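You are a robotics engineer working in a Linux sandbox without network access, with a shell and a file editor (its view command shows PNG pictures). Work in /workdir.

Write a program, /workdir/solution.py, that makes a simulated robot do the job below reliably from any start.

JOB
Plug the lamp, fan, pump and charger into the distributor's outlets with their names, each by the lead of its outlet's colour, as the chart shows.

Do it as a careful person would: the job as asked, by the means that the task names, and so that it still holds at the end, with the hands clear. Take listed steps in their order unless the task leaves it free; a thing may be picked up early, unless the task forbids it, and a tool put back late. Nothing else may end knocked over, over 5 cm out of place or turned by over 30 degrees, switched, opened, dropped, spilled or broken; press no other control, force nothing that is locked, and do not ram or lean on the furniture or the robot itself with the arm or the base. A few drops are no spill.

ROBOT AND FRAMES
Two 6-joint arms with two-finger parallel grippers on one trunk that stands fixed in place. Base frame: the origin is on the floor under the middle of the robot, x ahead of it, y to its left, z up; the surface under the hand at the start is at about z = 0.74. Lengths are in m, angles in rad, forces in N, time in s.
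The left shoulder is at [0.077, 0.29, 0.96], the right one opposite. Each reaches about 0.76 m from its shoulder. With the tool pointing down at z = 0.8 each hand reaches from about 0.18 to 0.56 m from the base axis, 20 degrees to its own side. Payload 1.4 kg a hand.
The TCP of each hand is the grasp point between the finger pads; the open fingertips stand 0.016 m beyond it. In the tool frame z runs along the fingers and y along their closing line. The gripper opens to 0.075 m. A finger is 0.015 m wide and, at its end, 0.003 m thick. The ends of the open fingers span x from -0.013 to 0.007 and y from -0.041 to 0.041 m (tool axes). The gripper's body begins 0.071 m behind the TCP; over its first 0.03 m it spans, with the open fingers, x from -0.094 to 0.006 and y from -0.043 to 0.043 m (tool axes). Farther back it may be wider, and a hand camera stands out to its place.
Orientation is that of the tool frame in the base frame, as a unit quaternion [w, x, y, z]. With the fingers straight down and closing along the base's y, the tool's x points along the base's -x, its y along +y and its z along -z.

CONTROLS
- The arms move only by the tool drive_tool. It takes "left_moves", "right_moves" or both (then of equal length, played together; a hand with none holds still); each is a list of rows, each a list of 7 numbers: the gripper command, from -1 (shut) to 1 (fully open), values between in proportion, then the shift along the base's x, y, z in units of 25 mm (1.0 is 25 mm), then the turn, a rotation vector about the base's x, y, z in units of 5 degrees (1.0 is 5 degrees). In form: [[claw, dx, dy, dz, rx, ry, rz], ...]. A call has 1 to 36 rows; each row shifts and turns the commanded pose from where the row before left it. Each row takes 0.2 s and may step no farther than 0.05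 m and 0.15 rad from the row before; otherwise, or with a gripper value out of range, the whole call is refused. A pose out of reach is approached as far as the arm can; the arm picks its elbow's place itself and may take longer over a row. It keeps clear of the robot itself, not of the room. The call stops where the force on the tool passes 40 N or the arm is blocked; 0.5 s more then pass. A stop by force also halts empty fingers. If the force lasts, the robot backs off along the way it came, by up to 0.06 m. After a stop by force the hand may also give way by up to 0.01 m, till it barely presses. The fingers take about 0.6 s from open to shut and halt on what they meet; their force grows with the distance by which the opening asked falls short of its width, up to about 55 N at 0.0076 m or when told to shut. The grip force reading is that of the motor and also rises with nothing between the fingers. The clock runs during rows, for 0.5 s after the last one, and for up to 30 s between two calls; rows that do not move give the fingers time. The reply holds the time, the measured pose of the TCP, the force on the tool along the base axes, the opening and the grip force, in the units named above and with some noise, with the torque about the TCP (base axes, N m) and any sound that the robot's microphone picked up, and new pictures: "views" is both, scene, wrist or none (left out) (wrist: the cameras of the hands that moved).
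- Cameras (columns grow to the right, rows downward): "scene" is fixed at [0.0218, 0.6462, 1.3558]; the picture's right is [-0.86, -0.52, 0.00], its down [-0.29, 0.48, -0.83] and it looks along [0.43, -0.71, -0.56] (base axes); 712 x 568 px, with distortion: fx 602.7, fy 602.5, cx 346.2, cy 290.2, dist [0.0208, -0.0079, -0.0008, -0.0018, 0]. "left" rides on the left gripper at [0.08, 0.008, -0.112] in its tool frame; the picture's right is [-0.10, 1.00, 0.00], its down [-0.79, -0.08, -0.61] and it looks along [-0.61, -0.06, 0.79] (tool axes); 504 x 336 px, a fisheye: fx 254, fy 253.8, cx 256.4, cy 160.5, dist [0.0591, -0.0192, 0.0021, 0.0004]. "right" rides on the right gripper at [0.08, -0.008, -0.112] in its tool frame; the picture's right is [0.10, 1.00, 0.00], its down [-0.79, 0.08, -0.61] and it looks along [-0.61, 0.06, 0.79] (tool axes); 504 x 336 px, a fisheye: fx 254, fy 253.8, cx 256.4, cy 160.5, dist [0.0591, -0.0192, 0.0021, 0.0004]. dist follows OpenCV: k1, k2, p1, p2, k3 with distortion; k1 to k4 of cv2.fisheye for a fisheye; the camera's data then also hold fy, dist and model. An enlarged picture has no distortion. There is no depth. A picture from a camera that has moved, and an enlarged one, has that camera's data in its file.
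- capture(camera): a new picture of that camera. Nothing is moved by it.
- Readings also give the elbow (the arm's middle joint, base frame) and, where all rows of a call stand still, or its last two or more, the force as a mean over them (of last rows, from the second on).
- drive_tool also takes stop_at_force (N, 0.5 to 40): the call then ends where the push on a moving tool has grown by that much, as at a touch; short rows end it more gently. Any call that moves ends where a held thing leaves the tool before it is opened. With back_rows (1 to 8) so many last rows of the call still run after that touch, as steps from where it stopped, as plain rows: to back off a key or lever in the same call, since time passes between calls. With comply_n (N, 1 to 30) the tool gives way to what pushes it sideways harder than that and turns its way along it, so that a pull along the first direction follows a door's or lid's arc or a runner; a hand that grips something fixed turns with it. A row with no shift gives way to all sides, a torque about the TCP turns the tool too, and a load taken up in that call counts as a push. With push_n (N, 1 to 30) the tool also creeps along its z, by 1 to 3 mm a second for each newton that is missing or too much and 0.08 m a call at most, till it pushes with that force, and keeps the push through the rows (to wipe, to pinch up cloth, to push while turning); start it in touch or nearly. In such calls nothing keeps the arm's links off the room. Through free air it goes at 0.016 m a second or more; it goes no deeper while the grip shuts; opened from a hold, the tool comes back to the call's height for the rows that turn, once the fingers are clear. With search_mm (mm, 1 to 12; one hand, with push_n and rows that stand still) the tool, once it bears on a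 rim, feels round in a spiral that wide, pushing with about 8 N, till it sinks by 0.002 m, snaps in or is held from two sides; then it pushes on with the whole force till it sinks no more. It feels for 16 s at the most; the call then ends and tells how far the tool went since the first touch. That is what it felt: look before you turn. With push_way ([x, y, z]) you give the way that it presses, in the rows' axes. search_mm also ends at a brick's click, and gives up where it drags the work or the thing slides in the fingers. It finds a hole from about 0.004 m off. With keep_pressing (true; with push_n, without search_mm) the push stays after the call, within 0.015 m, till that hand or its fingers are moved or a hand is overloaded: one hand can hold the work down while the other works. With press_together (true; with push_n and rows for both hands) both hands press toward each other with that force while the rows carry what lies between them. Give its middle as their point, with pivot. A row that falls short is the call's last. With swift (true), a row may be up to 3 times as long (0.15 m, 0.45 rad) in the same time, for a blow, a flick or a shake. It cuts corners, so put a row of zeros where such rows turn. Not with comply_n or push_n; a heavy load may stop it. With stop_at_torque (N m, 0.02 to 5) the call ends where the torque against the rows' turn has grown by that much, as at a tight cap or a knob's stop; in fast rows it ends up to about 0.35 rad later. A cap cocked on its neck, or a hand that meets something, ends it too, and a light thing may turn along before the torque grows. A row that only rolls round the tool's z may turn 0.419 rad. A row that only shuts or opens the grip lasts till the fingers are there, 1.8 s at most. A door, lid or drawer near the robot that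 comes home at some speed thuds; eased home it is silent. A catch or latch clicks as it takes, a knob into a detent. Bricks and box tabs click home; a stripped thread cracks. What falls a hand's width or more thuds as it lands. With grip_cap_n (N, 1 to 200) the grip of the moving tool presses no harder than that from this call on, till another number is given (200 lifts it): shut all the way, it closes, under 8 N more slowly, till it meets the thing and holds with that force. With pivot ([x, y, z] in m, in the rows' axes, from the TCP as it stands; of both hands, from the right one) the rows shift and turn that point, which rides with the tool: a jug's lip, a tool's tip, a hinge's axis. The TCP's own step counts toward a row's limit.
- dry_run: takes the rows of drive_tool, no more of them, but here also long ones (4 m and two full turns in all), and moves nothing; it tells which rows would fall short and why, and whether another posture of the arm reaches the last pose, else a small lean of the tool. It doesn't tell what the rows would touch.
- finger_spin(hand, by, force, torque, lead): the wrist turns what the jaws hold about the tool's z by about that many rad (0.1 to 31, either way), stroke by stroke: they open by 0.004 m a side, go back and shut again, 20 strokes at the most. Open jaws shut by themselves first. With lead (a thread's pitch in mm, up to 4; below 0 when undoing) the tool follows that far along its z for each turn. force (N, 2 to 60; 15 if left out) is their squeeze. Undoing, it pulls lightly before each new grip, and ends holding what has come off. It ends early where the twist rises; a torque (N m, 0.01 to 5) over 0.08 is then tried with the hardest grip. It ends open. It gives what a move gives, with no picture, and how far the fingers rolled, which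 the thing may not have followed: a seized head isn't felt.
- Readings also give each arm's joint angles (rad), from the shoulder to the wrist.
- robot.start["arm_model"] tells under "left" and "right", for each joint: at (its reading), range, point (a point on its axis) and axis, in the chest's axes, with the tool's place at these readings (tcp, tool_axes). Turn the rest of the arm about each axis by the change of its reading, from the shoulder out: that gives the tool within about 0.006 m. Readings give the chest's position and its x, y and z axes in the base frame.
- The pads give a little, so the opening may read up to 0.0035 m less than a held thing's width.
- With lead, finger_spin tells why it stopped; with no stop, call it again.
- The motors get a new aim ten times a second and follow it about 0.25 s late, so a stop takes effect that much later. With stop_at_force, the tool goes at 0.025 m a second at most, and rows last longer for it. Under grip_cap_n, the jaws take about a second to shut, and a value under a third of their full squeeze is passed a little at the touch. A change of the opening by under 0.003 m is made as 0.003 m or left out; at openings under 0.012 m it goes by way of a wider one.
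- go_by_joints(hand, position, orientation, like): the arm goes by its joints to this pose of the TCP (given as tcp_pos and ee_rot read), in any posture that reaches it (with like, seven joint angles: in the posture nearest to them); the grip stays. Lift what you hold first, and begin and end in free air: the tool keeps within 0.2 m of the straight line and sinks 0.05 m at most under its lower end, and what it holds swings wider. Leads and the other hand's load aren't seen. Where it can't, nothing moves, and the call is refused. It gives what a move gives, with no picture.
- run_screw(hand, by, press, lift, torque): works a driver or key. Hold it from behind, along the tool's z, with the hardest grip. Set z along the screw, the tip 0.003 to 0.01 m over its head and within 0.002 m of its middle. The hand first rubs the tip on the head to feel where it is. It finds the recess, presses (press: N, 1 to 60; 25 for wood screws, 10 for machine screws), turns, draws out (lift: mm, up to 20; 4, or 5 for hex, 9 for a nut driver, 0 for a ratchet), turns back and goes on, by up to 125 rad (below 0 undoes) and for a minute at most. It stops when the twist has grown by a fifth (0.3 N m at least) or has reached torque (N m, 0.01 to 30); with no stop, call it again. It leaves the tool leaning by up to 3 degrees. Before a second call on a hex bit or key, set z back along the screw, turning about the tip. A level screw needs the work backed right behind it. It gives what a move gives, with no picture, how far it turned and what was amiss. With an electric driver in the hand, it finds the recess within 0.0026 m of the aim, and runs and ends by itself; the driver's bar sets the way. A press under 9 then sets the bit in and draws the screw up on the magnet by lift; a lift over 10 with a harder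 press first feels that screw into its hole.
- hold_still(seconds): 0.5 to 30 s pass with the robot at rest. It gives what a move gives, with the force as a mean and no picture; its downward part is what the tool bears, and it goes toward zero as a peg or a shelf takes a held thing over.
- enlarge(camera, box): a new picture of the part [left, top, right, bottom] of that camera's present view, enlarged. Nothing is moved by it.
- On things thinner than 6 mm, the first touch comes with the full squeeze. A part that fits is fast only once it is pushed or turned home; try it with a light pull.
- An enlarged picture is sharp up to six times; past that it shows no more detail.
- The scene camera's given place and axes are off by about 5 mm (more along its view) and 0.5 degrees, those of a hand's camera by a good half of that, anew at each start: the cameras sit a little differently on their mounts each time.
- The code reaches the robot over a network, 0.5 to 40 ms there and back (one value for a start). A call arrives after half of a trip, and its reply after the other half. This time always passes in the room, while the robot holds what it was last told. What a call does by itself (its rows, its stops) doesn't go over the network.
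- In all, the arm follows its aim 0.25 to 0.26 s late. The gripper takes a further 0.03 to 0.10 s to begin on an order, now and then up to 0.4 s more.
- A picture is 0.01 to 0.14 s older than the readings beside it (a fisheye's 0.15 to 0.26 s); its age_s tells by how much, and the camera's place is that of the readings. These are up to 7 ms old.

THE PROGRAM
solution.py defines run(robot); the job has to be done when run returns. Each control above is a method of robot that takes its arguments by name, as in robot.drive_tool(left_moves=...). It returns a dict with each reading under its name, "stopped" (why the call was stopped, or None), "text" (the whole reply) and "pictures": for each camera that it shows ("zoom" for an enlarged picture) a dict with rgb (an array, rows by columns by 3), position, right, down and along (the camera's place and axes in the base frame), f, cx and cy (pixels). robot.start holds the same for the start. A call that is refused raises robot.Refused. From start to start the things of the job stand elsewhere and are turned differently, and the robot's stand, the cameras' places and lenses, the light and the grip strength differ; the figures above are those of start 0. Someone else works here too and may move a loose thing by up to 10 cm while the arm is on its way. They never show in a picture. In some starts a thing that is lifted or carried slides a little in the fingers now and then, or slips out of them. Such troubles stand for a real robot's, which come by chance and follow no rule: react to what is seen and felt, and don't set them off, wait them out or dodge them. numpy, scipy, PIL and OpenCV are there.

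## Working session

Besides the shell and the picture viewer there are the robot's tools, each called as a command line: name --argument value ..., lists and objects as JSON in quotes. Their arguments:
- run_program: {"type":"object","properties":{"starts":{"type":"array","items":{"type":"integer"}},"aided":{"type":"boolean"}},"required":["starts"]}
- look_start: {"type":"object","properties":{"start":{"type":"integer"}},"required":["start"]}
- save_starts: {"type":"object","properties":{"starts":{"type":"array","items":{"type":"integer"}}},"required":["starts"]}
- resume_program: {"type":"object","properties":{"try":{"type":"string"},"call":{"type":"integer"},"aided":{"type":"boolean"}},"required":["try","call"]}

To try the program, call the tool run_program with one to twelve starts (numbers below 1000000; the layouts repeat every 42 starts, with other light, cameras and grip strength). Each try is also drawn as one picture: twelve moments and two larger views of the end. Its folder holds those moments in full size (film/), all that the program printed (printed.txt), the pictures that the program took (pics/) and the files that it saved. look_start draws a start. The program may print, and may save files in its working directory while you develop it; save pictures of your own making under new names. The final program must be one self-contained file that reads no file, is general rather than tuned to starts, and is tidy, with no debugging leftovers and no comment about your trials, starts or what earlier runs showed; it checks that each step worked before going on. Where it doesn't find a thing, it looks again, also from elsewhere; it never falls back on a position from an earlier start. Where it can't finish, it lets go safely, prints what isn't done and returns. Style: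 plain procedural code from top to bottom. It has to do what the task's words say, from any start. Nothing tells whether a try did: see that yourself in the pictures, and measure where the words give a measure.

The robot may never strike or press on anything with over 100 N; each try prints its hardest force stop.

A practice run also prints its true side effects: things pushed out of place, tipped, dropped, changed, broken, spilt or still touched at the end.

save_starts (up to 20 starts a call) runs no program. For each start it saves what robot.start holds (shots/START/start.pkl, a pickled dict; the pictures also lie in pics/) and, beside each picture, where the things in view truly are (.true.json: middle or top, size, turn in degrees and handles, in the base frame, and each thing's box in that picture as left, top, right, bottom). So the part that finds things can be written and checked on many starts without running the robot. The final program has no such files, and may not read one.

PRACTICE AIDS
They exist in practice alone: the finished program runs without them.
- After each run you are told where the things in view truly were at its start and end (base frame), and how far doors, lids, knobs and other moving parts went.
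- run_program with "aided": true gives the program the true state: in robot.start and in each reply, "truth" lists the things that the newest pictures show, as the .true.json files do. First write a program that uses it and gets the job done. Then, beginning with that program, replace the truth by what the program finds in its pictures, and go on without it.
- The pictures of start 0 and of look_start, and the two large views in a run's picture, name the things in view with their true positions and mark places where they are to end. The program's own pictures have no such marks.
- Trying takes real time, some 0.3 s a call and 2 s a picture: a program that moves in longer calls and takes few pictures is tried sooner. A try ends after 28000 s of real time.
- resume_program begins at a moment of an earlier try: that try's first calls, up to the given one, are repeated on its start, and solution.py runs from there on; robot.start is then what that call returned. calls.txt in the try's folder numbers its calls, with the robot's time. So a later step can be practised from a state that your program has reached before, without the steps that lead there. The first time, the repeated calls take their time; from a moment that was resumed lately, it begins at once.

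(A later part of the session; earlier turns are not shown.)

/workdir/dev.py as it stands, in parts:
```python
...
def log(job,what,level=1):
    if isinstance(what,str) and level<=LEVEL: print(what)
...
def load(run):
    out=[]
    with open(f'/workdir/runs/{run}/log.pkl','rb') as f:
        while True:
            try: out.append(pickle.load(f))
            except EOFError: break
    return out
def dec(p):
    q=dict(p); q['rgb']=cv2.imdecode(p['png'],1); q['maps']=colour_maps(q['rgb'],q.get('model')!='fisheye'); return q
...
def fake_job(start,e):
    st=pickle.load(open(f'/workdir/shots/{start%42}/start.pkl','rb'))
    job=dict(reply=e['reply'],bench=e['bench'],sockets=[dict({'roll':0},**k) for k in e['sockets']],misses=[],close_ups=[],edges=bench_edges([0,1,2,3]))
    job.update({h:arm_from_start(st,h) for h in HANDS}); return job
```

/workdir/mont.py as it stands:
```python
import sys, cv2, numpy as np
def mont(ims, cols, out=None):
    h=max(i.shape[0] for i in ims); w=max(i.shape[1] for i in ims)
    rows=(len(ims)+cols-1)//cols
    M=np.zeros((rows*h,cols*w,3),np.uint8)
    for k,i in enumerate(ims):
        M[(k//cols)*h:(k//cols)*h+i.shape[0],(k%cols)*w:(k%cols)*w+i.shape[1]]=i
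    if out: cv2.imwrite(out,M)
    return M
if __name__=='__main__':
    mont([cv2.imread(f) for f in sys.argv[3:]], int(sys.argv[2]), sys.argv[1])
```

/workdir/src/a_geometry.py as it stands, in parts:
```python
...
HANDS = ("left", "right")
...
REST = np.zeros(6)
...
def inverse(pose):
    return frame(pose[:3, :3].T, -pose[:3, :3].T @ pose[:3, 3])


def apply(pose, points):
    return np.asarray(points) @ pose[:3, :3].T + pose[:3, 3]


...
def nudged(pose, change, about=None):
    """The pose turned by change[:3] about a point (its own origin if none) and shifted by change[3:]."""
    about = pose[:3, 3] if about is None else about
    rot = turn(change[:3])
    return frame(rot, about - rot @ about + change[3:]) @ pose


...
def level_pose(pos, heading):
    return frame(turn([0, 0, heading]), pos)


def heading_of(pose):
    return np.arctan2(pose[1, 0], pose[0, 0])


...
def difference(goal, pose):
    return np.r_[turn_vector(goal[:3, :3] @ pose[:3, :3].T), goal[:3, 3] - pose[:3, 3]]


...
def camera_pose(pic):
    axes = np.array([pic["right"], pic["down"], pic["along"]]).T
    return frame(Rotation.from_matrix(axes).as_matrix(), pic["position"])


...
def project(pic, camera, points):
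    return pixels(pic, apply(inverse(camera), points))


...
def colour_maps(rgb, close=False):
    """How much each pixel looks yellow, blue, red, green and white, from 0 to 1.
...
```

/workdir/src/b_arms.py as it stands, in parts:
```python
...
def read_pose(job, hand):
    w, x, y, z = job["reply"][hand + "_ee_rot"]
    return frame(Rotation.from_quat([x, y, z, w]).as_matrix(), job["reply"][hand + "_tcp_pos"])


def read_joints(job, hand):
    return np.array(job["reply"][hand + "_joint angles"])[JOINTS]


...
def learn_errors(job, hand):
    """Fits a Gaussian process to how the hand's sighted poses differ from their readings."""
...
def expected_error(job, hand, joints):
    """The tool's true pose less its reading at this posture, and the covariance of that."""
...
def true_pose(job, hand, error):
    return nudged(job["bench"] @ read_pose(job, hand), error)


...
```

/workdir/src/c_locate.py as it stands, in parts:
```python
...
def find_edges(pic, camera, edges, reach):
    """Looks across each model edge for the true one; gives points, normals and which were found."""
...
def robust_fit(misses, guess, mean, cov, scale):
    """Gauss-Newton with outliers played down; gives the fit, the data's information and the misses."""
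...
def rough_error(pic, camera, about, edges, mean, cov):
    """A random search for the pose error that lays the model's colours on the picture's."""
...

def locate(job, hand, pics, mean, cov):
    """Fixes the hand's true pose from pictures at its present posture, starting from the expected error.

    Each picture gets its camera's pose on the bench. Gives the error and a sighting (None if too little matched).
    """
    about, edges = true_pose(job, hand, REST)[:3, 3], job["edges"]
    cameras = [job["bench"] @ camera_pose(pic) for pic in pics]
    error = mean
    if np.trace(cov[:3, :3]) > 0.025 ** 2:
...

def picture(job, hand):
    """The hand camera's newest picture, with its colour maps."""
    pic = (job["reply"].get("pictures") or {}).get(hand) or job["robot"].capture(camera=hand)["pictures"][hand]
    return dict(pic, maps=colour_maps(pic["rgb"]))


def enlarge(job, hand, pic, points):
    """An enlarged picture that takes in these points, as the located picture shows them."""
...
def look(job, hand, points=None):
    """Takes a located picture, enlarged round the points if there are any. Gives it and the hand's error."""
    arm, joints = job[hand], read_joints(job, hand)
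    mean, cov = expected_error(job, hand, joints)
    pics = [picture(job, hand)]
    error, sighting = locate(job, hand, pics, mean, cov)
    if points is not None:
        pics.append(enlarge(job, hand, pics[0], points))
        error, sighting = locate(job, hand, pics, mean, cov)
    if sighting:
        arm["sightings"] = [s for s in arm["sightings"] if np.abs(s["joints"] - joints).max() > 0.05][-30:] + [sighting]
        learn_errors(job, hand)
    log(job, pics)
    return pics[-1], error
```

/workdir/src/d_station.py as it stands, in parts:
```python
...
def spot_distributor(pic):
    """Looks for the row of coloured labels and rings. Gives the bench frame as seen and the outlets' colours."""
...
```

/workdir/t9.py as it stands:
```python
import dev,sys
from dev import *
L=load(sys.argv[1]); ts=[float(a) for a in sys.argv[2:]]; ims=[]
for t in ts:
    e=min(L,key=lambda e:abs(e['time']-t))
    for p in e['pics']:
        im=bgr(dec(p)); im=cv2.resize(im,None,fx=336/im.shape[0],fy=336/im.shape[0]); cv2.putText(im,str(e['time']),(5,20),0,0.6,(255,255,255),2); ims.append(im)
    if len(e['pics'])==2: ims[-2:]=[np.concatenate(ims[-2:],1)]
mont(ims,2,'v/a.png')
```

```bash
cd /workdir && awk '$1>=168 && $1<=208' runs/015_start24/log.txt | grep -v "score" | sed -E 's/ off \[[^]]*\]//; s/ +/ /g' | cut -c1-150; echo; head -22 runs/015_start1/log.txt | cut -c1-130| grep -v score; echo; head -24 runs/015_start24/log.txt | cut -c1-130| grep -v score; rm -f v/*.png; python3 t9.py 015_start24 180 184 207; cp v/a.png v/b.png; python3 t9.py 015_start1 13 17 21; python3 -c "
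import cv2,numpy as np
a=cv2.imread('v/a.png');b=cv2.imread('v/b.png');cv2.imwrite('v/a.png',np.concatenate([b,a],0))"
```

```text
 168.6 locate right n=17 err=[-1.5 -0.7 1.2] [-0.4 4. 5.9] new=[0. 0. 0.] [0. 0. 0.]
 168.6 locate right n=17 err=[-1.5 -0.7 1.2] [-0.4 4. 5.9] new=[0. 0. 0.] [0. 0. 0.]
 168.6 close-up (-141.4,-312.0,6.2 h-90.7 p2.5) fit 0.81 TRUE [0.388, -0.298, 0.747] yaw 179.0 tilt 90
 168.6 grip swept 0.0 opening 0.03 misses 0
 170.7 locate right n=14 err=[-1.4 -0.6 1.2] [0.1 4. 5.7] new=[0. 0. 0.] [0. 0. 0.]
 170.7 locate right n=14 err=[-1.4 -0.6 1.2] [0.1 4. 5.7] new=[0. 0. 0.] [0. 0. 0.]
 170.7 close-up (-140.8,-312.2,5.9 h-90.6 p0.9) fit 0.91 TRUE [0.388, -0.298, 0.747] yaw 179.0 tilt 90
 170.7 grip swept 0.0 opening 0.03 misses 0
 173.4 down miss [-1. -0.2 -5.8]
 174.9 shut 0.0133
 181.9 locate right n=32 err=[-1.7 -0.8 0.5] [-0.9 0.1 3.3] new=[-0.3 0.2 -0.2] [-0.2 -0.5 -2.4]
 181.9 locate right n=43 err=[-1.7 -0.8 0.5] [-0.7 0.8 3.2] new=[-0.3 0.2 -0.2] [ 0. 0.3 -2.5]
 181.9 held (-58.9,-289.6,37.2 h-0.3 p0.1) share 0.83 change [ 0.2 -0.2 -0.3 0.3 -0.7 1.9] TRUE [0.462, -0.278, 0.781] yaw -92.0 tilt 91
 187.3 locate right n=39 err=[-1.5 -0.9 0.3] [-1.6 1.2 1.9] new=[ 0.2 -0. -0.2] [-0.9 0.2 -2.2]
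 187.3 locate right n=15 err=[-1.7 -0.9 0.6] [-0.7 1. 4.1] new=[0. 0. 0.] [0. 0. 0.]
 188.4 near -0.034 miss [ 0.1 -0. -0. -1.6 -0.2 -1. ]
 189.4 near -0.031 miss [ 0.1 -0.1 -0. -0.5 -0.3 -0.2]
 190.3 near -0.029 miss [ 0.1 -0.1 -0. -0.7 -0. 0.2]
 191.2 near -0.026 miss [ 0.1 -0.1 -0. -0.2 0.2 -0.1]
 192.2 near -0.023 miss [ 0.1 -0.1 -0. -0.8 0. 0.5]
 193.3 press 2->2 depth 14.6 F [-1.4, -0.9, -0.3] snap False
 194.4 press 5->5 depth 15.9 F [-6.4, 0.0, 1.8] snap False
 195.6 press 9->9 depth 17.2 F [-10.2, 0.1, 3.3] snap False
 197.4 STOP right: stopped in row 7 (right hand): the arm was blocked; the commanded pose is now the measured one
 197.4 press 24.0->4.0 depth 0.3 F [-0.3, -0.3, 1.1] snap False
 199.1 press 10->6 depth 20.8 F [-4.1, -0.4, 1.0] snap False
 201.1 STOP right: stopped in row 8 (right hand): the arm was blocked; the commanded pose is now the measured one
 201.1 press 28.0->4.0 depth 21.5 F [-1.0, 0.0, -4.5] snap True
 202.7 press 10->6 depth 26.0 F [-7.0, 0.1, 3.7] snap False
 203.8 press 2->0 depth 24.3 F [-2.0, 0.3, 0.5] snap False
 207.6 locate right n=11 err=[-1.7 -1. 0.5] [-1.2 1.1 5. ] new=[0. 0. 0.] [0. 0. 0.]
 207.6 locate right n=11 err=[-1.7 -1. 0.5] [-1.2 1.1 5. ] new=[0. 0. 0.] [0. 0. 0.]
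 207.6 socket -0.29 (-8.7,-289.2,36.3 h0.1 p0.4) share 0.41 fill 1.00 TRUE [0.519, -0.28, 0.776] yaw -91.0 tilt 90

   4.1    locate left n=176 err=[-0.1 -0.1  0.7] [-8.7  7.2  4.4] new=[-0.1 -0.1  0.7] [-8.7  7.2  4.4]
   9.7    locate right n=192 err=[-3.1  3.3 -2.3] [28.9 44.7 -7.4] new=[-3.1  3.3 -2.3] [28.9 44.7 -7.4]
   9.7 bench [0.482 0.011 0.74 ] yaw -0.9 colours [0, 1, 2, 3]
  13.1    locate right n=166 err=[-2.   3.3  1. ] [-3.6 -0.9 -7.2] new=[0.3 0.3 0.1] [1.3 0.3 2.2]
  13.1    locate right n=230 err=[-1.8  3.2  1.1] [-3.7 -1.9 -7.9] new=[0.5 0.2 0.2] [ 1.1 -0.7  1.5]
  15.8    locate right n=153 err=[-4.4  2.4  1. ] [  6.1 -10.4  -9.2] new=[-1.3  0.3 -0.1] [ 6.1 -3.7 -0.4]
  15.8    locate right n=139 err=[-3.8  2.6  1.6] [ 3.7 -7.3 -6.6] new=[-0.7  0.5  0.6] [ 3.6 -0.6  2.2]
  21.6    locate left n=171 err=[ 0.1 -0.3 -0.1] [0.1 0.7 4.2] new=[ 0.2 -0.1  0.1] [ 0.5 -1.8 -0.1]
  21.6    locate left n=242 err=[ 0.1 -0.8 -0. ] [-0.9  0.   3.1] new=[ 0.2 -0.6  0.2] [-0.6 -2.4 -1.2]
  21.6 labels (2, 0, 3, 1) margin 0.01 [[0.19, 0.18, 0.21, 0.35], [0.31, 0.17, 0.27, 0.37], [0.27, 0.2, 0.28, 0.65], [0.29, 0.22, 
  26.3    locate right n=165 err=[-3.   3.3  0.8] [-0.9 -7.1 -7.2] new=[-0.4 -0.1 -0.5] [ 0.5 -2.4 -0.5]
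  26.3    locate right n=225 err=[-2.8  3.3  0.8] [-1.4 -7.5 -7.5] new=[-0.2 -0.1 -0.5] [ 0.1 -2.9 -0.7]
  31.6    locate left n=188 err=[ 0.2 -0.6 -0. ] [-3.2  1.1  1.9] new=[0.3 0.1 0.1] [-0.7  1.3 -1.8]
  31.6    locate left n=373 err=[ 0.2 -1.3  0.1] [-4.8  0.3  0.6] new=[ 0.3 -0.6  0.1] [-2.3  0.5 -3.1]
  34.8    locate left n=148 err=[ 0.3 -0.7  0.1] [-0.   2.1  2.6] new=[0.1 0.1 0.1] [1.2 0.3 0.3]
  34.8    locate left n=194 err=[ 0.3 -0.9  0.1] [-1.4  2.2  2.1] new=[ 0.1 -0.2  0.1] [-0.2  0.5 -0.2]
  34.8 labels (0, 2, 3, 1) margin 0.82 [[1.16, 0.37, 0.75, 0.74], [0.83, 0.42, 1.24, 0.83], [0.56, 0.4, 0.69, 1.59], [0.55, 1.19, 
  37.3    locate left n=159 err=[ 0.7 -1.4  0.2] [-0.3  3.   1.9] new=[ 0.4 -0.4  0.4] [2.1 1.3 0.4]

   5.1    locate left n=174 err=[-2.1 -0.4 -0.6] [-13.5  17.9   3.2] new=[-2.1 -0.4 -0.6] [-13.5  17.9   3.2]
  10.6    locate right n=152 err=[-0.3 -1.2 -2.4] [-20.3   3.7   4.1] new=[-0.3 -1.2 -2.4] [-20.3   3.7   4.1]
  10.6 bench [0.531 0.01  0.74 ] yaw -0.8 colours [0, 1, 2, 3]
  14.5    locate right n=19 err=[-0.5 -0.9  0.8] [ 1.2 -0.8  4.9] new=[0. 0. 0.] [0. 0. 0.]
  14.5    locate right n=22 err=[-1.4 -1.   0.6] [0.8 1.4 6.1] new=[-0.9 -0.1 -0.1] [-0.4  2.2  1.2]
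  20.3    locate left n=210 err=[-1.9  0.  -0.8] [-1.9  2.2 -1.2] new=[ 0.  -0.2  0. ] [-0.6  2.8 -5.2]
  20.3    locate left n=391 err=[-1.8  0.2 -0.8] [-2.   1.4 -0.8] new=[0.1 0.  0.1] [-0.7  2.  -4.8]
  23.9    locate left n=183 err=[-2.3 -1.1 -1. ] [1.1 2.  2.5] new=[-0.4 -0.3  0. ] [0.8 0.  1.8]
  23.9    locate left n=232 err=[-2.3 -1.3 -0.9] [0.9 1.4 2. ] new=[-0.4 -0.4  0.1] [ 0.6 -0.6  1.3]
  23.9 labels (0, 3, 2, 1) margin 0.02 [[0.97, 0.19, 0.42, 0.38], [0.51, 0.26, 0.53, 0.5], [0.3, 0.21, 0.8, 0.76], [0.25, 0.97, 0.
  29.0    locate right n=146 err=[-0.9 -1.   0.9] [-2.5  3.5  3.8] new=[0.1 0.1 0.2] [-3.2  2.  -2. ]
  29.0    locate right n=116 err=[-1.5 -1.1  1. ] [-5.   3.2  7.8] new=[-0.5 -0.1  0.3] [-5.6  1.6  2. ]
  34.2    locate left n=197 err=[-2.1 -0.2 -0.8] [-1.3  1.4  0.9] new=[ 0.2 -0.   0.1] [-0.3  0.7 -0.4]
  34.2    locate left n=279 err=[-1.9 -0.  -0.9] [-2.2  0.2  1.1] new=[ 0.4  0.2 -0. ] [-1.1 -0.4 -0.2]
  37.0    locate left n=147 err=[-2.3 -1.7 -0.9] [2.8 0.9 2.6] new=[-0.2 -0.4 -0. ] [ 1.1 -0.8  0.9]
  37.0    locate left n=208 err=[-2.2 -1.6 -0.8] [1.9 0.3 2.8] new=[-0.1 -0.4  0.1] [ 0.2 -1.3  1.1]
  37.0 labels (0, 2, 3, 1) margin 0.04 [[1.95, 0.38, 0.86, 0.59], [0.81, 0.49, 0.96, 0.53], [0.42, 0.35, 1.11, 0.72], [0.52, 1.94,
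  41.6    locate right n=134 err=[-1.4 -0.2  0.4] [-3.3  2.1  4.7] new=[-0.   0.9 -0.1] [-3.2  0.9 -1.3]
  41.6    locate right n=90 err=[-1.4 -0.7  1.1] [-1.6 -2.3  5.4] new=[-0.   0.4  0.6] [-1.5 -3.6 -0.7]
  44.4    locate right n=186 err=[-1.  -1.3  0.2] [-6.7  2.7  6.3] new=[-0.   0.3 -0.5] [-4.1  1.2 -0.4]
  44.4    locate right n=127 err=[-1.  -1.3  0.6] [-4.6  1.5  6.1] new=[-0.1  0.4 -0.1] [-1.9 -0.  -0.6]
  49.6    locate left n=184 err=[-2.4 -0.5 -0.7] [-1.   2.   1.8] new=[-0.4 -0.1  0. ] [-0.5  0.8  0.7]
  49.6    locate left n=237 err=[-2.5 -0.7 -0.7] [-0.9  1.5  0.7] new=[-0.4 -0.2  0.1] [-0.5  0.3 -0.4]
  49.6 labels (0, 2, 3, 1) margin 0.65 [[2.89, 0.55, 1.55, 1.15], [1.3, 0.71, 1.73, 0.94], [0.71, 0.53, 1.52, 1.38], [0.77, 2.81, 
```

View /workdir/v/a.png

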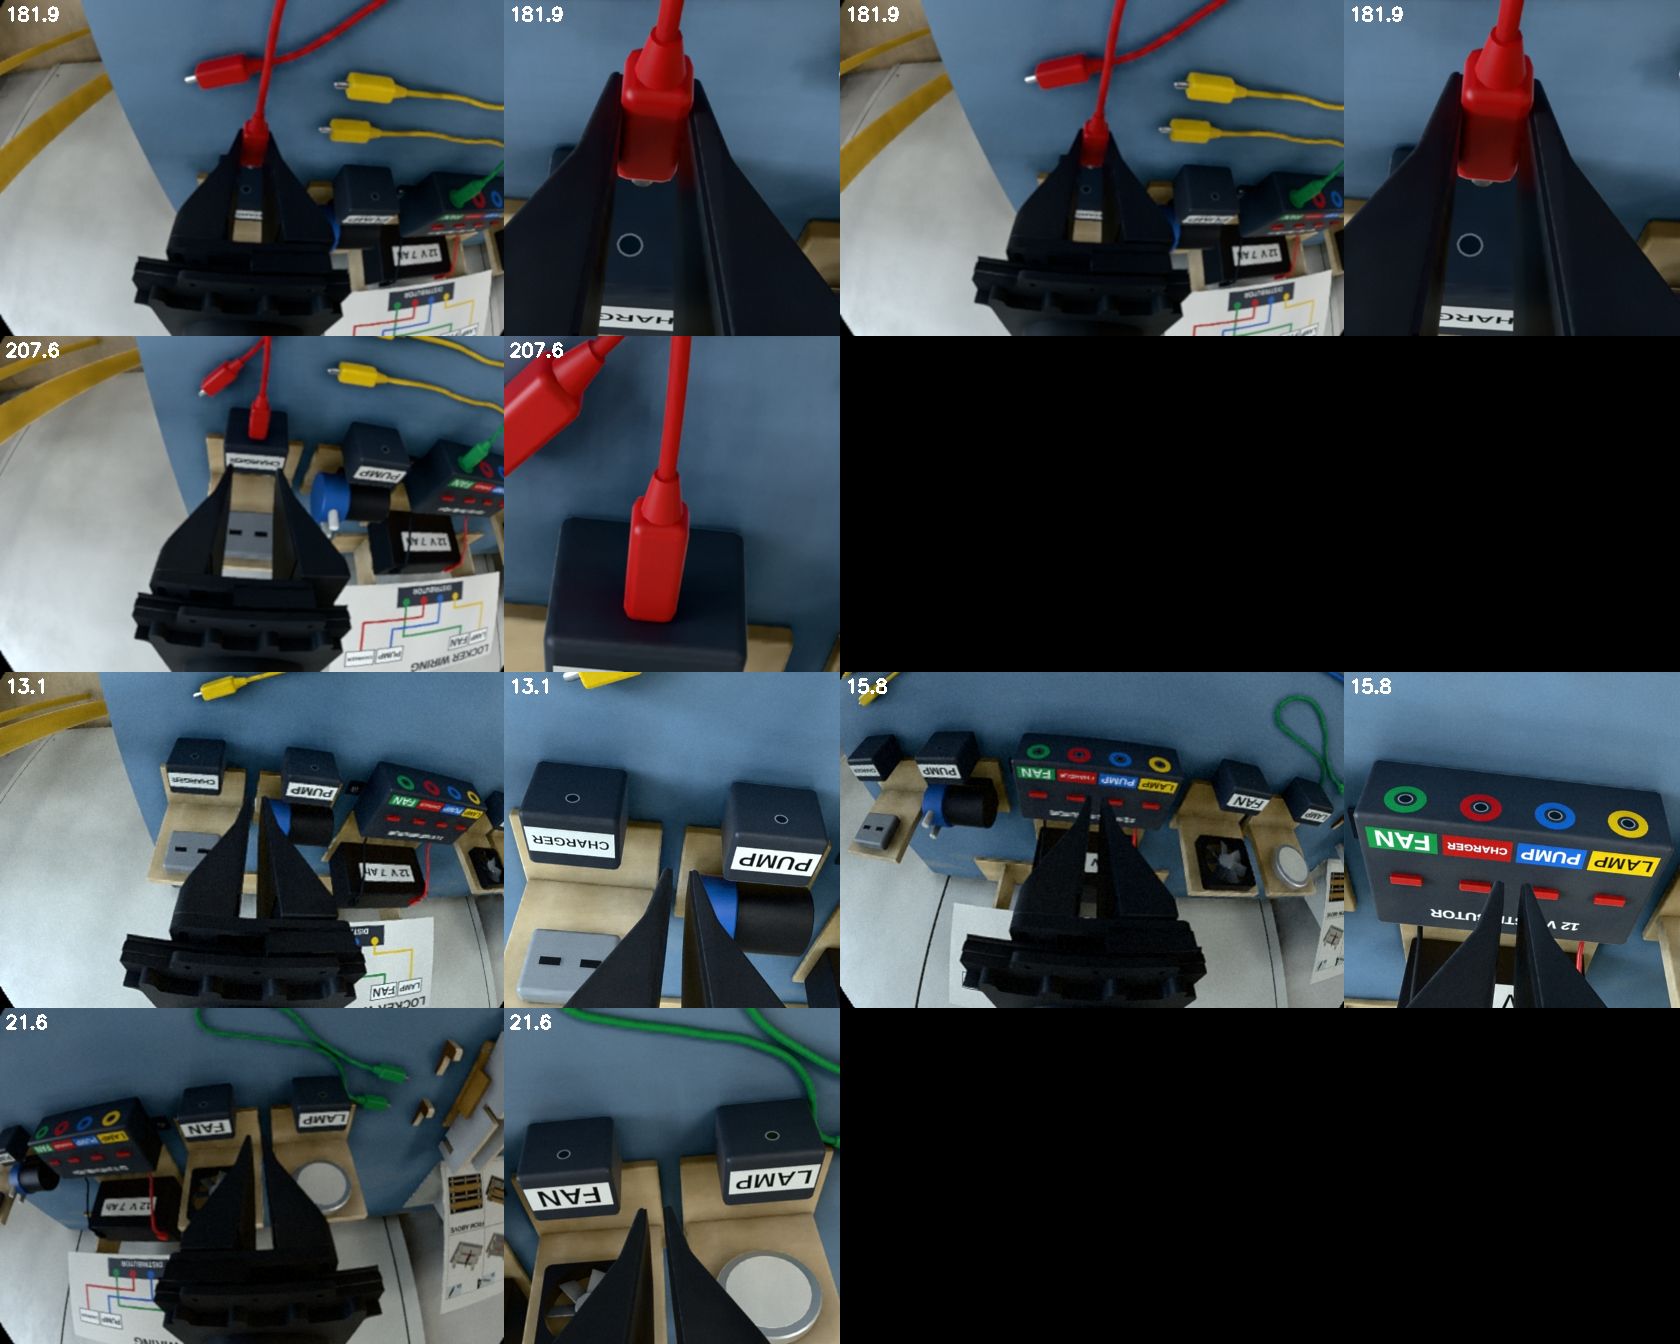

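```bash
cd /workdir && cat > t14.py <<'E'
import dev,sys
from dev import *
dev.LEVEL=0
run=sys.argv[1]; start=int(run.split('start')[1]); L=load(run); hand=sys.argv[2]; tmax=float(sys.argv[3])
bench=L[5]['bench']
job=fake_job(start,L[5])
def which(e):
    return min(HANDS,key=lambda h:np.linalg.norm(np.array(e['reply'][h+'_tcp_pos'])-e['pics'][0]['position']))
out=[]
for e in L:
    if which(e)!=hand or e['time']>tmax: continue
    job['reply']=e['reply']; pics=[dec(p) for p in e['pics']]
    used=difference(pics[0]['camera']@inverse(camera_pose(pics[0]))@read_pose(job,hand), true_pose(job,hand,REST))
    cov=np.diag([0.03]*3+[0.008]*3)**2
    best=None
    for m in (used,):
        err,s=locate(job,hand,pics[:1],m,cov)
        for k in range(2):
            err2,s2=locate(job,hand,pics,err,np.diag([0.012]*3+[0.005]*3)**2); err=err2
    f=lambda v:np.round(v*[57.3,57.3,57.3,1e3,1e3,1e3],1)
    print(f"{e['time']:6.1f}",len(pics),s and s['matched'],s2 and s2['matched'],'used',f(used),'best',f(err),np.round(read_joints(job,hand),1))
E
python3 t14.py 015_start24 right 420 | sed 's/  */ /g'; python3 t14.py 015_start1 right 180| sed 's/  */ /g'
```

```text
 10.6 1 150 162 used [-0.3 -1.2 0.8 0.9 -0.9 4.1] best [-0.5 -1.3 0.6 -3.1 -1.3 6.8] [ 0.4 -0. 2. 0.8 1.6 0.1]
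 14.5 2 156 209 used [-1.4 -1. 0.6 0.8 1.4 6.1] best [ -1.7 -2.1 -0. -12.2 2.7 5.5] [0.2 0.5 1.5 0.8 1.6 0.2]
 29.0 2 146 218 used [-1.5 -1.1 1. -5. 3.2 7.8] best [ -1.6 -2.4 -0.1 -11.1 5.4 5.3] [0.4 0.4 1.6 0.9 1.8 0.8]
 41.6 2 140 212 used [-1.4 -0.7 1.1 -1.6 -2.3 5.4] best [-1.6 -1.3 0.2 -9.9 -1.2 6.3] [ 0. 0.3 1.7 0.9 1.4 -0.3]
 44.4 2 187 356 used [-1. -1.3 0.6 -4.6 1.5 6.1] best [ -1.2 -3.1 -0. -10.7 3.2 2.2] [0.6 0.6 1.2 1. 1.6 0.2]
 58.0 1 160 151 used [-1. -1.5 1. -3.3 1. 6.2] best [-1.7 -1.6 0.2 -4.6 6.2 6.9] [0.4 0.4 1.5 1.3 1.5 0.4]
 113.0 1 171 163 used [-1. -1.5 1. -3.5 1.2 6.6] best [-1.5 -1.4 0.5 -4.7 5. 8.1] [0.4 0.4 1.5 1.3 1.5 0.4]
 161.1 1 149 147 used [-1. -1.5 1. -3.5 1.2 7. ] best [-1.5 -1.2 0.4 -3.4 5.3 8.6] [0.4 0.4 1.5 1.3 1.5 0.4]
 168.6 2 None None used [-1.5 -0.7 1.2 -0.4 4. 5.9] best [-1.5 -0.7 1.2 -0.4 4. 5.9] [0.1 0.4 2. 0.8 1.9 1.7]
 170.7 2 None None used [-1.4 -0.6 1.2 0.1 4. 5.7] best [-1.4 -0.6 1.2 0.1 4. 5.7] [0.1 0.5 2. 0.7 1.9 1.7]
 181.9 2 65 72 used [-1.7 -0.8 0.5 -0.7 0.8 3.2] best [-1.7 -0.8 0.8 -6.9 4.1 5.5] [0. 0.6 1.9 0.4 1.6 0.1]
 187.3 2 63 66 used [-1.7 -0.9 0.6 -0.7 1. 4.1] best [-1.1 -1.3 1.1 -6.3 2.5 3.2] [0. 0.6 1.8 0.4 1.6 0.1]
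 207.6 2 91 91 used [-1.7 -1. 0.5 -1.2 1.1 5. ] best [ -2. -0.9 -0.3 -12. 1.8 6.4] [0. 0.6 1.6 0.6 1.6 0.1]
 210.2 1 152 148 used [-1.1 -1.4 1.1 -4.2 1.4 6.8] best [-1.6 -1.5 0.4 -5.6 5.4 7.9] [0.4 0.4 1.5 1.2 1.5 0.4]
 256.2 1 143 142 used [-1.1 -1.5 0.9 -4.3 1.4 6.7] best [-1.6 -1.5 0.4 -5.5 4.6 7.8] [0.4 0.4 1.5 1.2 1.6 0.4]
 302.6 1 165 165 used [-1.1 -1.5 0.9 -4.3 1.3 6.7] best [-1.7 -1.6 0.2 -5.6 6.2 7.4] [0.4 0.4 1.5 1.2 1.5 0.4]
 346.5 1 168 157 used [-1.1 -1.5 0.9 -4.2 1.2 6.7] best [-1.6 -1.3 0.3 -4.6 5.2 7.9] [0.4 0.4 1.5 1.2 1.5 0.4]
 366.4 1 157 161 used [-1.1 -1.5 0.6 -5.2 5.1 4.5] best [-1.4 -2. 0.3 -6.1 6.5 3.4] [0.5 0.8 0.9 1.4 1.7 1. ]
 370.3 2 39 35 used [-1.2 -1.3 1.2 -3.1 7.4 4.5] best [-1.7 -1.5 0.6 -5.3 9.9 5.9] [0.3 0.7 1.6 1. 1.9 1.9]
 372.3 2 42 45 used [-1.3 -1.5 1.2 -3.5 7.1 4.9] best [-2. -1.5 0. -4.7 9.4 5.6] [0.3 0.7 1.7 0.9 1.9 1.8]
 384.5 2 87 96 used [-1.2 -1.9 -0.2 -9.1 1.6 4.3] best [-1.8 -2.3 -1.2 -8.3 3. 2.7] [0.6 0.9 1.3 0.4 1.4 0.8]
 387.9 2 95 109 used [ -1.3 -1.9 -0.3 -10.5 3. 3.2] best [ -1.6 -2.3 -1. -10.1 3.8 2.6] [0.6 1. 1.2 0.5 1.4 0.7]
 403.6 2 137 148 used [-1.3 -1.8 -0.4 -9.3 2.5 3. ] best [-1.5 -2.3 -0.4 -9.7 2.5 1.6] [0.6 0.9 1.1 0.6 1.4 0.7]
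 406.4 1 150 141 used [-1.1 -1.7 0.8 -6.3 6.4 3.9] best [-1.5 -1.8 0.5 -6.6 8.3 3.6] [0.5 0.8 0.9 1.4 1.7 1. ]
 419.8 2 29 28 used [-1.3 -1.4 0.9 -5.3 7.3 5.2] best [-1.2 -1.4 0.9 -5.4 7.2 5.2] [0.3 0.8 1.3 1.1 1.9 1.7]
 9.7 1 186 186 used [-3. 3.4 0.8 -0.4 -2.8 -7.4] best [-3.1 3.4 0.7 -0.3 -2.2 -7.4] [ 0.4 -0. 2. 0.8 1.6 0.1]
 13.1 2 165 225 used [-1.8 3.2 1.1 -3.7 -1.9 -7.9] best [-1.8 3.2 1.1 -3.7 -2. -7.9] [0.2 0.3 1.8 0.7 1.6 0.2]
 15.8 2 202 394 used [-3.8 2.6 1.6 3.7 -7.3 -6.6] best [ -4.4 2.4 1. 6.1 -11.1 -9.8] [0.7 0.8 1.1 1. 1.8 0.7]
 26.3 2 171 235 used [-2.8 3.3 0.8 -1.4 -7.5 -7.5] best [-2.8 3.4 0.9 -1.2 -8.1 -7.5] [0.4 0.2 1.8 0.8 1.8 0.8]
 42.4 1 174 166 used [-2.4 2.8 1.1 1.1 -4.1 -4.1] best [-2.6 3. 0.8 1.6 -2. -3.3] [0.5 0.2 1.8 1.2 1.5 0.5]
 88.5 1 165 166 used [-2.4 2.8 1. 1.4 -3.8 -4.1] best [-2.6 3.2 0.8 2.3 -2.3 -3.1] [0.5 0.2 1.8 1.2 1.5 0.5]
 105.0 1 163 171 used [-3. 2.6 1. 2.4 -8.3 -6.7] best [-3. 2.2 1. 1.5 -8.4 -7.7] [0.5 0.5 1.3 1.3 1.5 1.1]
 123.9 1 65 66 used [-0.9 3.6 1.3 -2.8 3.3 -3.3] best [-1. 4.3 1.1 -1.6 4. -0.9] [ 0.2 0.3 1.7 1.2 1.6 -0.4]
 130.4 2 35 36 used [-1.5 4.3 1.1 -6.8 -3.3 -5.7] best [-1.5 4.6 1.1 -6.7 -3.2 -4.9] [0.2 0.3 2.2 0.6 1.9 1.4]
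 132.4 2 20 20 used [-1.4 4.4 1.1 -7.2 -3.1 -5.1] best [-1.4 4.8 1.1 -6.9 -3.1 -4.3] [0.2 0.3 2.2 0.4 1.9 1.4]
 146.0 2 110 116 used [ -4.8 2.3 1.4 6.5 -13.2 -10.6] best [ -5. 2.5 1.2 11.8 -15.2 -12.9] [0.8 0.8 1.5 0.4 1.7 0.9]
 151.4 2 129 146 used [ -4.5 2.7 1.6 6.2 -12.6 -11.4] best [ -4.6 2.5 1.5 9.8 -14. -13.5] [0.8 0.9 1.4 0.4 1.6 0.8]
 167.4 2 157 187 used [ -4.7 2.4 1.2 9.5 -13.4 -12.7] best [ -4.7 2. 1.3 10.4 -13.9 -14.3] [0.8 0.8 1.3 0.6 1.6 0.9]
 170.9 1 60 58 used [-1. 4.3 1.3 -1.7 3.6 -2.3] best [-1.1 4.9 1.2 -0.5 4.4 -0.5] [ 0.2 0.2 1.7 1.2 1.6 -0.4]
```

```bash
cd /workdir && python3 - <<'E'
import re
s=open('src/c_locate.py').read()
a=s.index('def locate('); b=s.index('def picture(')
s=s[:a]+'''def fit_error(job, pics, about, error, mean, cov):
    """Lays the model's edges on the pictures, from one guess. Gives the error, its information and how many matched."""
    edges, cameras = job["edges"], [job["bench"] @ camera_pose(pic) for pic in pics]
    for reach in (5, 4, 3, 2):
        found = [find_edges(pic, nudged(camera, error, about), edges, reach * np.sqrt(pic["f"] / 254))
                 for pic, camera in zip(pics, cameras)]

        def misses(change):
            return np.concatenate([
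                ((project(pic, nudged(camera, change, about), edges["at"][ok]) - point[ok]) * normal[ok]).sum(1)
                for pic, camera, (point, normal, ok) in zip(pics, cameras, found)])

        error, information, miss = robust_fit(misses, error, mean, cov, max(0.7, reach - 2))
    return error, information, int((abs(miss) < 1).sum())


def locate(job, hand, pics, mean, cov, guess=None):
    """Fixes the hand's true pose from pictures at its present posture, starting from the expected error or a guess.

    Each picture gets its camera's pose on the bench. Gives the error and a sighting (None if too little matched).
    """
    about = true_pose(job, hand, REST)[:3, 3]
    wide = cov + np.diag([0.012] * 3 + [0.005] * 3) ** 2
    if guess is None:
        guess = rough_error(pics[0], job["bench"] @ camera_pose(pics[0]), about, job["edges"], mean, wide)
    fits = [fit_error(job, pics, about, start, mean, cov) for start in (mean, guess)]
    error, information, matched = max(fits, key=lambda fit: fit[2] - (fit[0] - mean) @ np.linalg.solve(wide, fit[0] - mean))
    sighting = None
    if matched >= 30:
        loose = information + np.linalg.inv(25 * cov)
        alone = mean + np.linalg.solve(loose, (information + np.linalg.inv(cov)) @ (error - mean))
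        sighting = {"joints": read_joints(job, hand), "reading": read_pose(job, hand), "matched": matched,
                    "pose": true_pose(job, hand, alone), "cov": np.linalg.inv(loose)}
    else:
        error = mean
    for pic in pics:
        pic["camera"] = nudged(job["bench"] @ camera_pose(pic), error, about)
    log(job, f"   locate {hand} n={[f[2] for f in fits]} err={np.round(np.degrees(error[:3]), 1)} {np.round(error[3:] * 1e3, 1)} new={np.round(np.degrees((error - mean)[:3]), 1)} {np.round((error - mean)[3:] * 1e3, 1)} m2={(error - mean) @ np.linalg.solve(cov, error - mean):.0f}")
    return error, sighting


'''+s[b:]
s=s.replace('''        pics.append(enlarge(job, hand, pics[0], points))
        error, sighting = locate(job, hand, pics, mean, cov)''','''        pics.append(enlarge(job, hand, pics[0], points))
        error, sighting = locate(job, hand, pics, mean, cov, error)''')
open('src/c_locate.py','w').write(s)
E
cat > t15.py <<'E'
import dev,sys
from dev import *
run=sys.argv[1]; start=int(run.split('start')[1]); L=load(run); tmax=float(sys.argv[2])
dev.LEVEL=int(sys.argv[3]) if len(sys.argv)>3 else 0
job=fake_job(start,L[5])
def which(e):
    return min(HANDS,key=lambda h:np.linalg.norm(np.array(e['reply'][h+'_tcp_pos'])-e['pics'][0]['position']))
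res=[];t0=time.time()
for e in L:
    hand=which(e)
    if e['time']>tmax: break
    job['reply']=e['reply']; pics=[dec(p) for p in e['pics']]
    arm, joints = job[hand], read_joints(job, hand)
    mean, cov = expected_error(job, hand, joints)
    if not arm['sightings']:
        mean=difference(pics[0]['camera']@inverse(camera_pose(pics[0]))@read_pose(job,hand), true_pose(job,hand,REST))
    if dev.LEVEL: print(e['time'],end='')
    error,s=locate(job,hand,pics[:1],mean,cov)
    if len(pics)>1: error,s=locate(job,hand,pics,mean,cov,error)
    if s:
        arm["sightings"] = [k for k in arm["sightings"] if np.abs(k["joints"] - joints).max() > 0.05][-30:] + [s]
        learn_errors(job,hand)
        res.append((s['matched'],(error-mean)@np.linalg.solve(cov,error-mean)))
res=np.array(res); print(run,len(res),'matched',res[:,0].mean().round(1),'m2 pct',np.percentile(res[:,1],[50,75,90,100]).round(1),'t',round((time.time()-t0)/len(res),2))
E
python3 t15.py 015_start24 260 1 | grep -v left | sed 's/  */ /g' | cut -c1-140; python3 t15.py 015_start1 300
```

```text
10.6 locate right n=[157, 149] err=[-0.5 -1.3 0.6] [-2.6 -1.3 6. ] new=[-0.2 -0.1 -0.2] [-3.5 -0.4 1.8] m2=0
14.5 locate right n=[149, 149] err=[-1.5 -1.5 0.3] [-8.3 3.4 4.4] new=[-0.9 -0.5 -0.4] [-6.9 4.9 -1.9] m2=4
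 locate right n=[118, 212] err=[-1.7 -1.9 0. ] [-11.7 2.7 5.8] new=[-1.1 -0.9 -0.7] [-10.2 4.2 -0.6] m2=6
29.0 locate right n=[142, 142] err=[-1.6 -2.3 0.1] [-10.3 5.1 5.7] new=[-0.1 -0.3 -0.1] [0.4 1.4 0.1] m2=1
 locate right n=[217, 213] err=[-1.6 -2.4 -0. ] [-11.1 5.3 5.3] new=[-0.1 -0.4 -0.2] [-0.3 1.5 -0.3] m2=1
41.6 locate right n=[137, 137] err=[-1.7 -1.7 0. ] [-11. 0.7 5.4] new=[ 0.1 0. -0. ] [0.3 0.3 0.3] m2=0
 locate right n=[212, 213] err=[-1.7 -2. 0.1] [-12. -0.9 4.8] new=[ 0.1 -0.3 0.1] [-0.7 -1.4 -0.2] m2=1
44.4 locate right n=[174, 179] err=[-1.2 -2.5 -0.1] [-10.2 3.7 4.6] new=[-0.4 0.1 -0. ] [ 1.3 0.3 -0.8] m2=1
 locate right n=[359, 354] err=[-1.2 -2.9 -0. ] [-10.4 3.3 2.7] new=[-0.5 -0.3 -0. ] [ 1.1 -0.1 -2.7] m2=4
58.0 locate right n=[164, 166] err=[-1.4 -2.9 0.5] [-9.5 3.5 3.4] new=[ 0. -0.3 -0.2] [1.8 0.4 0.4] m2=2
113.0 locate right n=[168, 167] err=[-1.4 -2.9 0.5] [-9.2 3.8 3.6] new=[ 0. -0.1 0. ] [0.4 0.3 0.1] m2=0
161.1 locate right n=[150, 148] err=[-1.4 -2.9 0.5] [-9. 3.8 3.6] new=[ 0. -0. 0.] [0.6 0.1 0. ] m2=0
168.6 locate right n=[13, 13] err=[-2.1 -1.3 0.6] [-8. 5.7 4.2] new=[0. 0. 0.] [0. 0. 0.] m2=0
 locate right n=[13, 13] err=[-2.1 -1.3 0.6] [-8. 5.7 4.2] new=[0. 0. 0.] [0. 0. 0.] m2=0
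170.7 locate right n=[10, 11] err=[-2.2 -1.3 0.6] [-7.9 5.7 4.1] new=[0. 0. 0.] [0. 0. 0.] m2=0
 locate right n=[10, 10] err=[-2.2 -1.3 0.6] [-7.9 5.7 4.1] new=[0. 0. 0.] [0. 0. 0.] m2=0
181.9 locate right n=[63, 63] err=[-1.9 -2. 0. ] [-12.6 2.1 5.8] new=[-0.1 -0.1 0.1] [0. 0.8 0.9] m2=1
 locate right n=[90, 88] err=[-1.8 -2. 0.1] [-12. 2. 5.1] new=[ 0.1 -0.1 0.2] [0.6 0.8 0.2] m2=1
187.3 locate right n=[60, 58] err=[-1.7 -1.9 -0. ] [-12.2 2. 5.1] new=[ 0.2 0. -0.1] [0.1 0.2 0.1] m2=0
 locate right n=[81, 84] err=[-1.6 -2. -0.1] [-12.2 2.3 4.5] new=[ 0.3 -0. -0.2] [ 0.1 0.5 -0.5] m2=1
207.6 locate right n=[92, 90] err=[-1.9 -2. -0.1] [-12.6 1.5 4.9] new=[-0.1 0. -0. ] [ 0. -0.4 0.1] m2=0
 locate right n=[93, 94] err=[-1.9 -1.9 -0.2] [-12.6 1.6 4.9] new=[-0.1 0. -0.1] [-0. -0.3 0. ] m2=0
210.2 locate right n=[144, 143] err=[-1.4 -2.8 0.6] [-9.4 3.8 3.6] new=[-0. 0. 0.1] [ 0.2 0.2 -0.1] m2=0
256.2 locate right n=[138, 139] err=[-1.5 -2.9 0.5] [-9.4 3.5 3.7] new=[-0. -0.1 -0.1] [ 0.6 -0. 0.1] m2=1
015_start24 33 matched 172.1 m2 pct [0.9 1.6 2.2 6.3] t 0.62
015_start1 38 matched 133.5 m2 pct [ 1.1  2.   3.5 10.1] t 0.57
```

```bash
cd /workdir && python3 - <<'E'
import json,glob,numpy as np,collections
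names=collections.Counter()
for s in range(42):
    T=[]
    for f in glob.glob(f'shots/{s}/pics/*.true.json'):
        t=json.load(open(f)); t=t if isinstance(t,list) else t.get('things',t)
        T+=t
    seen={}
    for a in T:
        if 'plug' in a['name'] or 'lead' in a['name']: continue
        seen[(a['name'],tuple(a['centre']))]=a
    for (n,c),a in seen.items(): names[n]+=1
    if s in (0,1,10,22,3): print(s,[(n,c,a.get('size'),a.get('yaw')) for (n,c),a in seen.items()])
print(names)
E
grep -h "bench" runs/01[345]*/log.txt | cut -c1-80; ls t*.py; ls *.pkl *.npy *.json 2>/dev/null
```

```text
0 [('walnut wedge', (0.457, 0.455, 0.751), [0.046, 0.009, 0.022], 0.0)]
1 [('walnut wedge', (0.457, 0.455, 0.751), [0.046, 0.009, 0.022], 0.0)]
3 []
10 [('walnut wedge', (0.395, 0.471, 0.744), [0.046, 0.009, 0.022], 162.0)]
22 []
Counter({'walnut wedge': 28, 'white shelf strip': 6, 'oak guard rail': 3})
   9.4 bench [ 0.483 -0.095  0.74 ] yaw -0.1 colours [0, 1, 2, 3]
   9.7 bench [0.482 0.012 0.74 ] yaw 0.4 colours [0, 1, 2, 3]
   9.6 bench [ 0.42  -0.335  0.74 ] yaw -43.3 colours [0, 1, 2, 3]
  10.6 bench [0.527 0.007 0.74 ] yaw -1.8 colours [0, 1, 2, 3]
  10.2 bench [0.485 0.013 0.74 ] yaw -0.0 colours [0, 1, 2, 3]
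   9.7 bench [0.482 0.011 0.74 ] yaw -0.9 colours [0, 1, 2, 3]
   9.5 bench [ 0.484 -0.094  0.74 ] yaw -0.1 colours [0, 1, 2, 3]
   9.7 bench [0.483 0.012 0.74 ] yaw 0.4 colours [0, 1, 2, 3]
  10.6 bench [0.531 0.01  0.74 ] yaw -0.8 colours [0, 1, 2, 3]
t1.py
t10.py
t11.py
t12.py
t13.py
t14.py
t15.py
t2.py
t3.py
t4.py
t5.py
t6.py
t7.py
t8.py
t9.py
top.py
cal1.pkl
cal2.pkl
```

```bash
cd /workdir && cat > t16.py <<'E'
import dev
from dev import *
import json
out={}
for s in range(42):
    st=pickle.load(open(f'shots/{s}/start.pkl','rb'))
    T={}
    for f in glob.glob(f'shots/{s}/pics/*.true.json'):
        t=json.load(open(f)); t=t if isinstance(t,list) else t.get('things',t)
        for a in t: T[(a['name'],tuple(a['centre']))]=a
    bs=[]
    for c in ('right','left','scene'):
        p=dict(st['pictures'][c]); p['maps']=colour_maps(p['rgb']); b,col=spot_distributor(p)
        if b is not None and col==[0,1,2,3]: bs.append(b); break
    if not bs: print(s,'none'); continue
    b=bs[0]; out[s]=(b,[(a['name'].split()[0],b@level_pose(a['centre'],np.radians(a['yaw']+90))) for a in T.values() if 'plug' in a['name']])
    print(s,np.round(inverse(b)[:2,3],2),round(-np.degrees(heading_of(b))),' '.join(f"{n[0]}{P[0,3]*100:.0f},{P[1,3]*100:.0f},{np.degrees(heading_of(P)):.0f}" for n,P in sorted(out[s][1],key=lambda k:(k[0],k[1][0,3]))[::2]),[ (a['name'][-5:],np.round(apply(b,a['centre'])[:2],2).tolist()) for a in T.values() if 'plug' not in a['name'] and 'lead' not in a['name']])
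pickle.dump(out,open('layouts.pkl','wb'))
E
python3 t16.py
```

```text
0 [0.47 0.01] 4 b-16,18,114 g-6,33,90 r-19,-17,-89 y-9,-31,-90 [('wedge', [0.02, 0.44])]
1 [0.51 0.03] -4 b-23,25,97 g-5,36,81 r-20,-32,-63 y-10,-31,-65 [('wedge', [-0.08, 0.42])]
2 [0.46 0.  ] 0 b-11,21,96 g-1,39,99 r-14,-27,-92 y-7,-18,-115 [('wedge', [-0.01, 0.45])]
3 [ 0.5  -0.01] 4 b-17,26,66 g1,33,110 r-23,-30,-79 y-13,-29,-62 []
4 [0.49 0.01] 4 b-9,38,115 g-5,31,86 r-15,-34,-88 y-11,-20,-101 []
5 [ 0.46 -0.09] 0 b-15,15,119 g-6,32,108 r-7,-33,-75 y-5,-24,-62 [('wedge', [0.0, 0.44])]
6 [ 0.47 -0.03] 8 b-14,32,84 g-5,19,75 r-22,-24,-102 y-8,-16,-80 []
7 [ 0.52 -0.01] 4 b-17,34,60 g-7,25,60 r-24,-15,-63 y-13,-14,-84 []
8 [0.48 0.  ] 0 b-17,29,63 g-2,35,115 r-18,-26,-91 y-7,-30,-69 [('wedge', [-0.02, 0.45])]
9 [ 0.48 -0.  ] -4 b-14,38,74 g-9,23,85 r-18,-29,-82 y-6,-26,-85 []
10 [0.48 0.01] 0 b-11,36,54 g-20,46,-65 r-19,-15,-99 y-6,-33,-85 [('wedge', [-0.08, 0.46])]
11 [ 0.48 -0.09] 0 b-19,27,83 g-7,15,87 r-17,-35,-78 y-8,-19,-67 [('wedge', [-0.02, 0.44])]
12 [0.51 0.04] 0 b-16,10,113 g-6,19,91 r-8,-34,-114 y-8,-23,-106 []
13 [ 0.46 -0.12] 0 b-18,22,91 g-7,30,82 r-16,-21,-108 y-5,-23,-66 [('wedge', [0.0, 0.47])]
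14 [0.54 0.03] -4 b-22,13,94 g-10,22,98 r-18,-22,-73 y-8,-23,-107 []
15 [0.48 0.01] 0 b-14,35,129 g-20,20,88 r-17,-31,-95 y-7,-33,-81 [('wedge', [-0.02, 0.45])]
16 [ 0.49 -0.03] 0 b-8,38,71 g-9,24,102 r-20,-28,-89 y-9,-34,-98 [('wedge', [-0.03, 0.43])]
17 [ 0.48 -0.01] 0 b-18,13,76 g-10,17,93 r-20,-19,-85 y-5,-26,-123 [('wedge', [-0.02, 0.41])]
18 [0.5  0.01] -4 b-18,34,112 g-11,23,85 r-16,-27,-90 y-7,-24,-82 [('wedge', [-0.07, 0.44])]
19 [0.49 0.02] -4 b-19,19,62 g-12,31,101 r-9,-35,-103 y-7,-27,-93 [('wedge', [-0.07, 0.43])]
20 [0.5  0.02] -4 b-20,16,56 g-12,25,126 r-16,-35,-59 y-8,-30,-96 [('wedge', [-0.08, 0.43])]
21 [0.54 0.02] 0 b-19,23,76 g1,35,100 r-18,-25,-123 y-8,-21,-60 []
22 [ 0.41 -0.33] -44 b-10,36,54 g-6,22,90 r-9,-32,-97 y-9,-14,-80 []
23 [0.47 0.01] -4 b-21,21,91 g-8,30,102 r-14,-33,-64 y-4,-22,-82 [('wedge', [-0.04, 0.45])]
24 [0.51 0.  ] -4 b-18,23,93 g-8,29,94 r-10,-31,-87 y-6,-21,-83 [(' rail', [-0.16, 0.61]), ('wedge', [-0.04, 0.45]), ('strip', [0.0, 0.53]), ('strip', [-0.0, 0.58])]
25 [0.5  0.02] -4 b-15,34,125 g-11,14,92 r-18,-31,-118 y-6,-29,-93 [('wedge', [-0.07, 0.43])]
26 [0.49 0.01] 0 b-18,34,111 g-11,20,119 r-12,-29,-101 y-10,-18,-84 []
27 [0.51 0.01] -4 b-17,32,86 g-9,14,68 r-12,-33,-104 y-5,-24,-83 []
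28 [0.48 0.01] 4 b-13,35,86 g-4,32,72 r-19,-28,-94 y-12,-32,-98 []
29 [0.5 0. ] 4 b-17,16,92 g-9,31,95 r-22,-20,-68 y-11,-33,-56 [('wedge', [-0.01, 0.45])]
30 [ 0.48 -0.03] 0 b-13,38,78 g-10,28,98 r-19,-22,-69 y-7,-24,-128 []
31 [0.48 0.01] 0 b-12,39,104 g-10,28,92 r-17,-24,-71 y-10,-32,-94 [('wedge', [-0.03, 0.45])]
32 [ 0.48 -0.04] 0 b-20,19,98 g-9,28,94 r-17,-34,-90 y-11,-20,-88 [('wedge', [-0.03, 0.45]), ('wedge', [0.06, 0.45])]
33 [0.46 0.01] 0 b-18,22,99 g-5,20,85 r-15,-27,-91 y-5,-24,-60 [('wedge', [-0.0, 0.44])]
34 [ 0.46 -0.01] 0 b-16,22,118 g-6,36,99 r-6,-30,-69 y-7,-20,-75 [('wedge', [-0.0, 0.46])]
35 [ 0.49 -0.06] 4 b-17,34,65 g-7,36,75 r-13,-30,-87 y-10,-18,-127 []
36 [0.47 0.01] -4 b-18,19,85 g-8,20,73 r-17,-32,-86 y-7,-14,-117 [('wedge', [-0.04, 0.45])]
37 [ 0.52 -0.05] 4 b-22,29,92 g-8,32,82 r-12,-9,-92 y-14,-19,-116 [(' rail', [-0.13, 0.68]), ('wedge', [-0.03, 0.51]), ('strip', [0.02, 0.58]), ('strip', [0.02, 0.63])]
38 [0.49 0.01] 0 b-13,29,73 g-10,19,82 r-17,-27,-126 y-9,-22,-108 [('wedge', [-0.03, 0.44])]
39 [ 0.48 -0.05] 0 b-18,23,63 g-9,25,111 r-17,-15,-112 y-9,-29,-66 [(' rail', [-0.14, 0.62]), ('wedge', [-0.03, 0.46]), ('strip', [0.02, 0.53]), ('strip', [0.02, 0.59])]
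40 [ 0.48 -0.  ] 0 b-12,32,84 g-8,24,89 r-18,-26,-95 y-9,-18,-61 [('wedge', [-0.02, 0.46])]
41 [ 0.47 -0.  ] 0 b-9,40,74 g-9,30,62 r-17,-13,-64 y-6,-21,-87 []
```

```bash
cd /workdir && rm -f v/*.png; python3 -c "
import cv2,numpy as np
cv2.imwrite('v/a.png',np.concatenate([cv2.imread(f'shots/{s}/pics/000_scene.png') for s in (10,22)],1))
import pickle
L=pickle.load(open('layouts.pkl','rb'))
for s in (10,22): print([(n,np.round(P[:2,3],3).tolist(),round(float(np.degrees(np.arctan2(P[1,0],P[0,0]))))) for n,P in L[s][1]])"
```

```text
[('yellow', [-0.059, -0.331], -85), ('yellow', [-0.015, -0.327], -85), ('green', [-0.07, 0.485], -148), ('green', [-0.199, 0.463], -65), ('blue', [-0.113, 0.363], 54), ('blue', [-0.077, 0.336], 54), ('red', [-0.19, -0.151], -99), ('red', [-0.145, -0.158], -99)]
[('yellow', [-0.091, -0.145], -80), ('yellow', [-0.048, -0.135], -78), ('green', [-0.06, 0.225], 90), ('green', [-0.016, 0.225], 87), ('blue', [-0.103, 0.362], 54), ('blue', [-0.066, 0.336], 54), ('red', [-0.091, -0.324], -97), ('red', [-0.046, -0.329], -97)]
```

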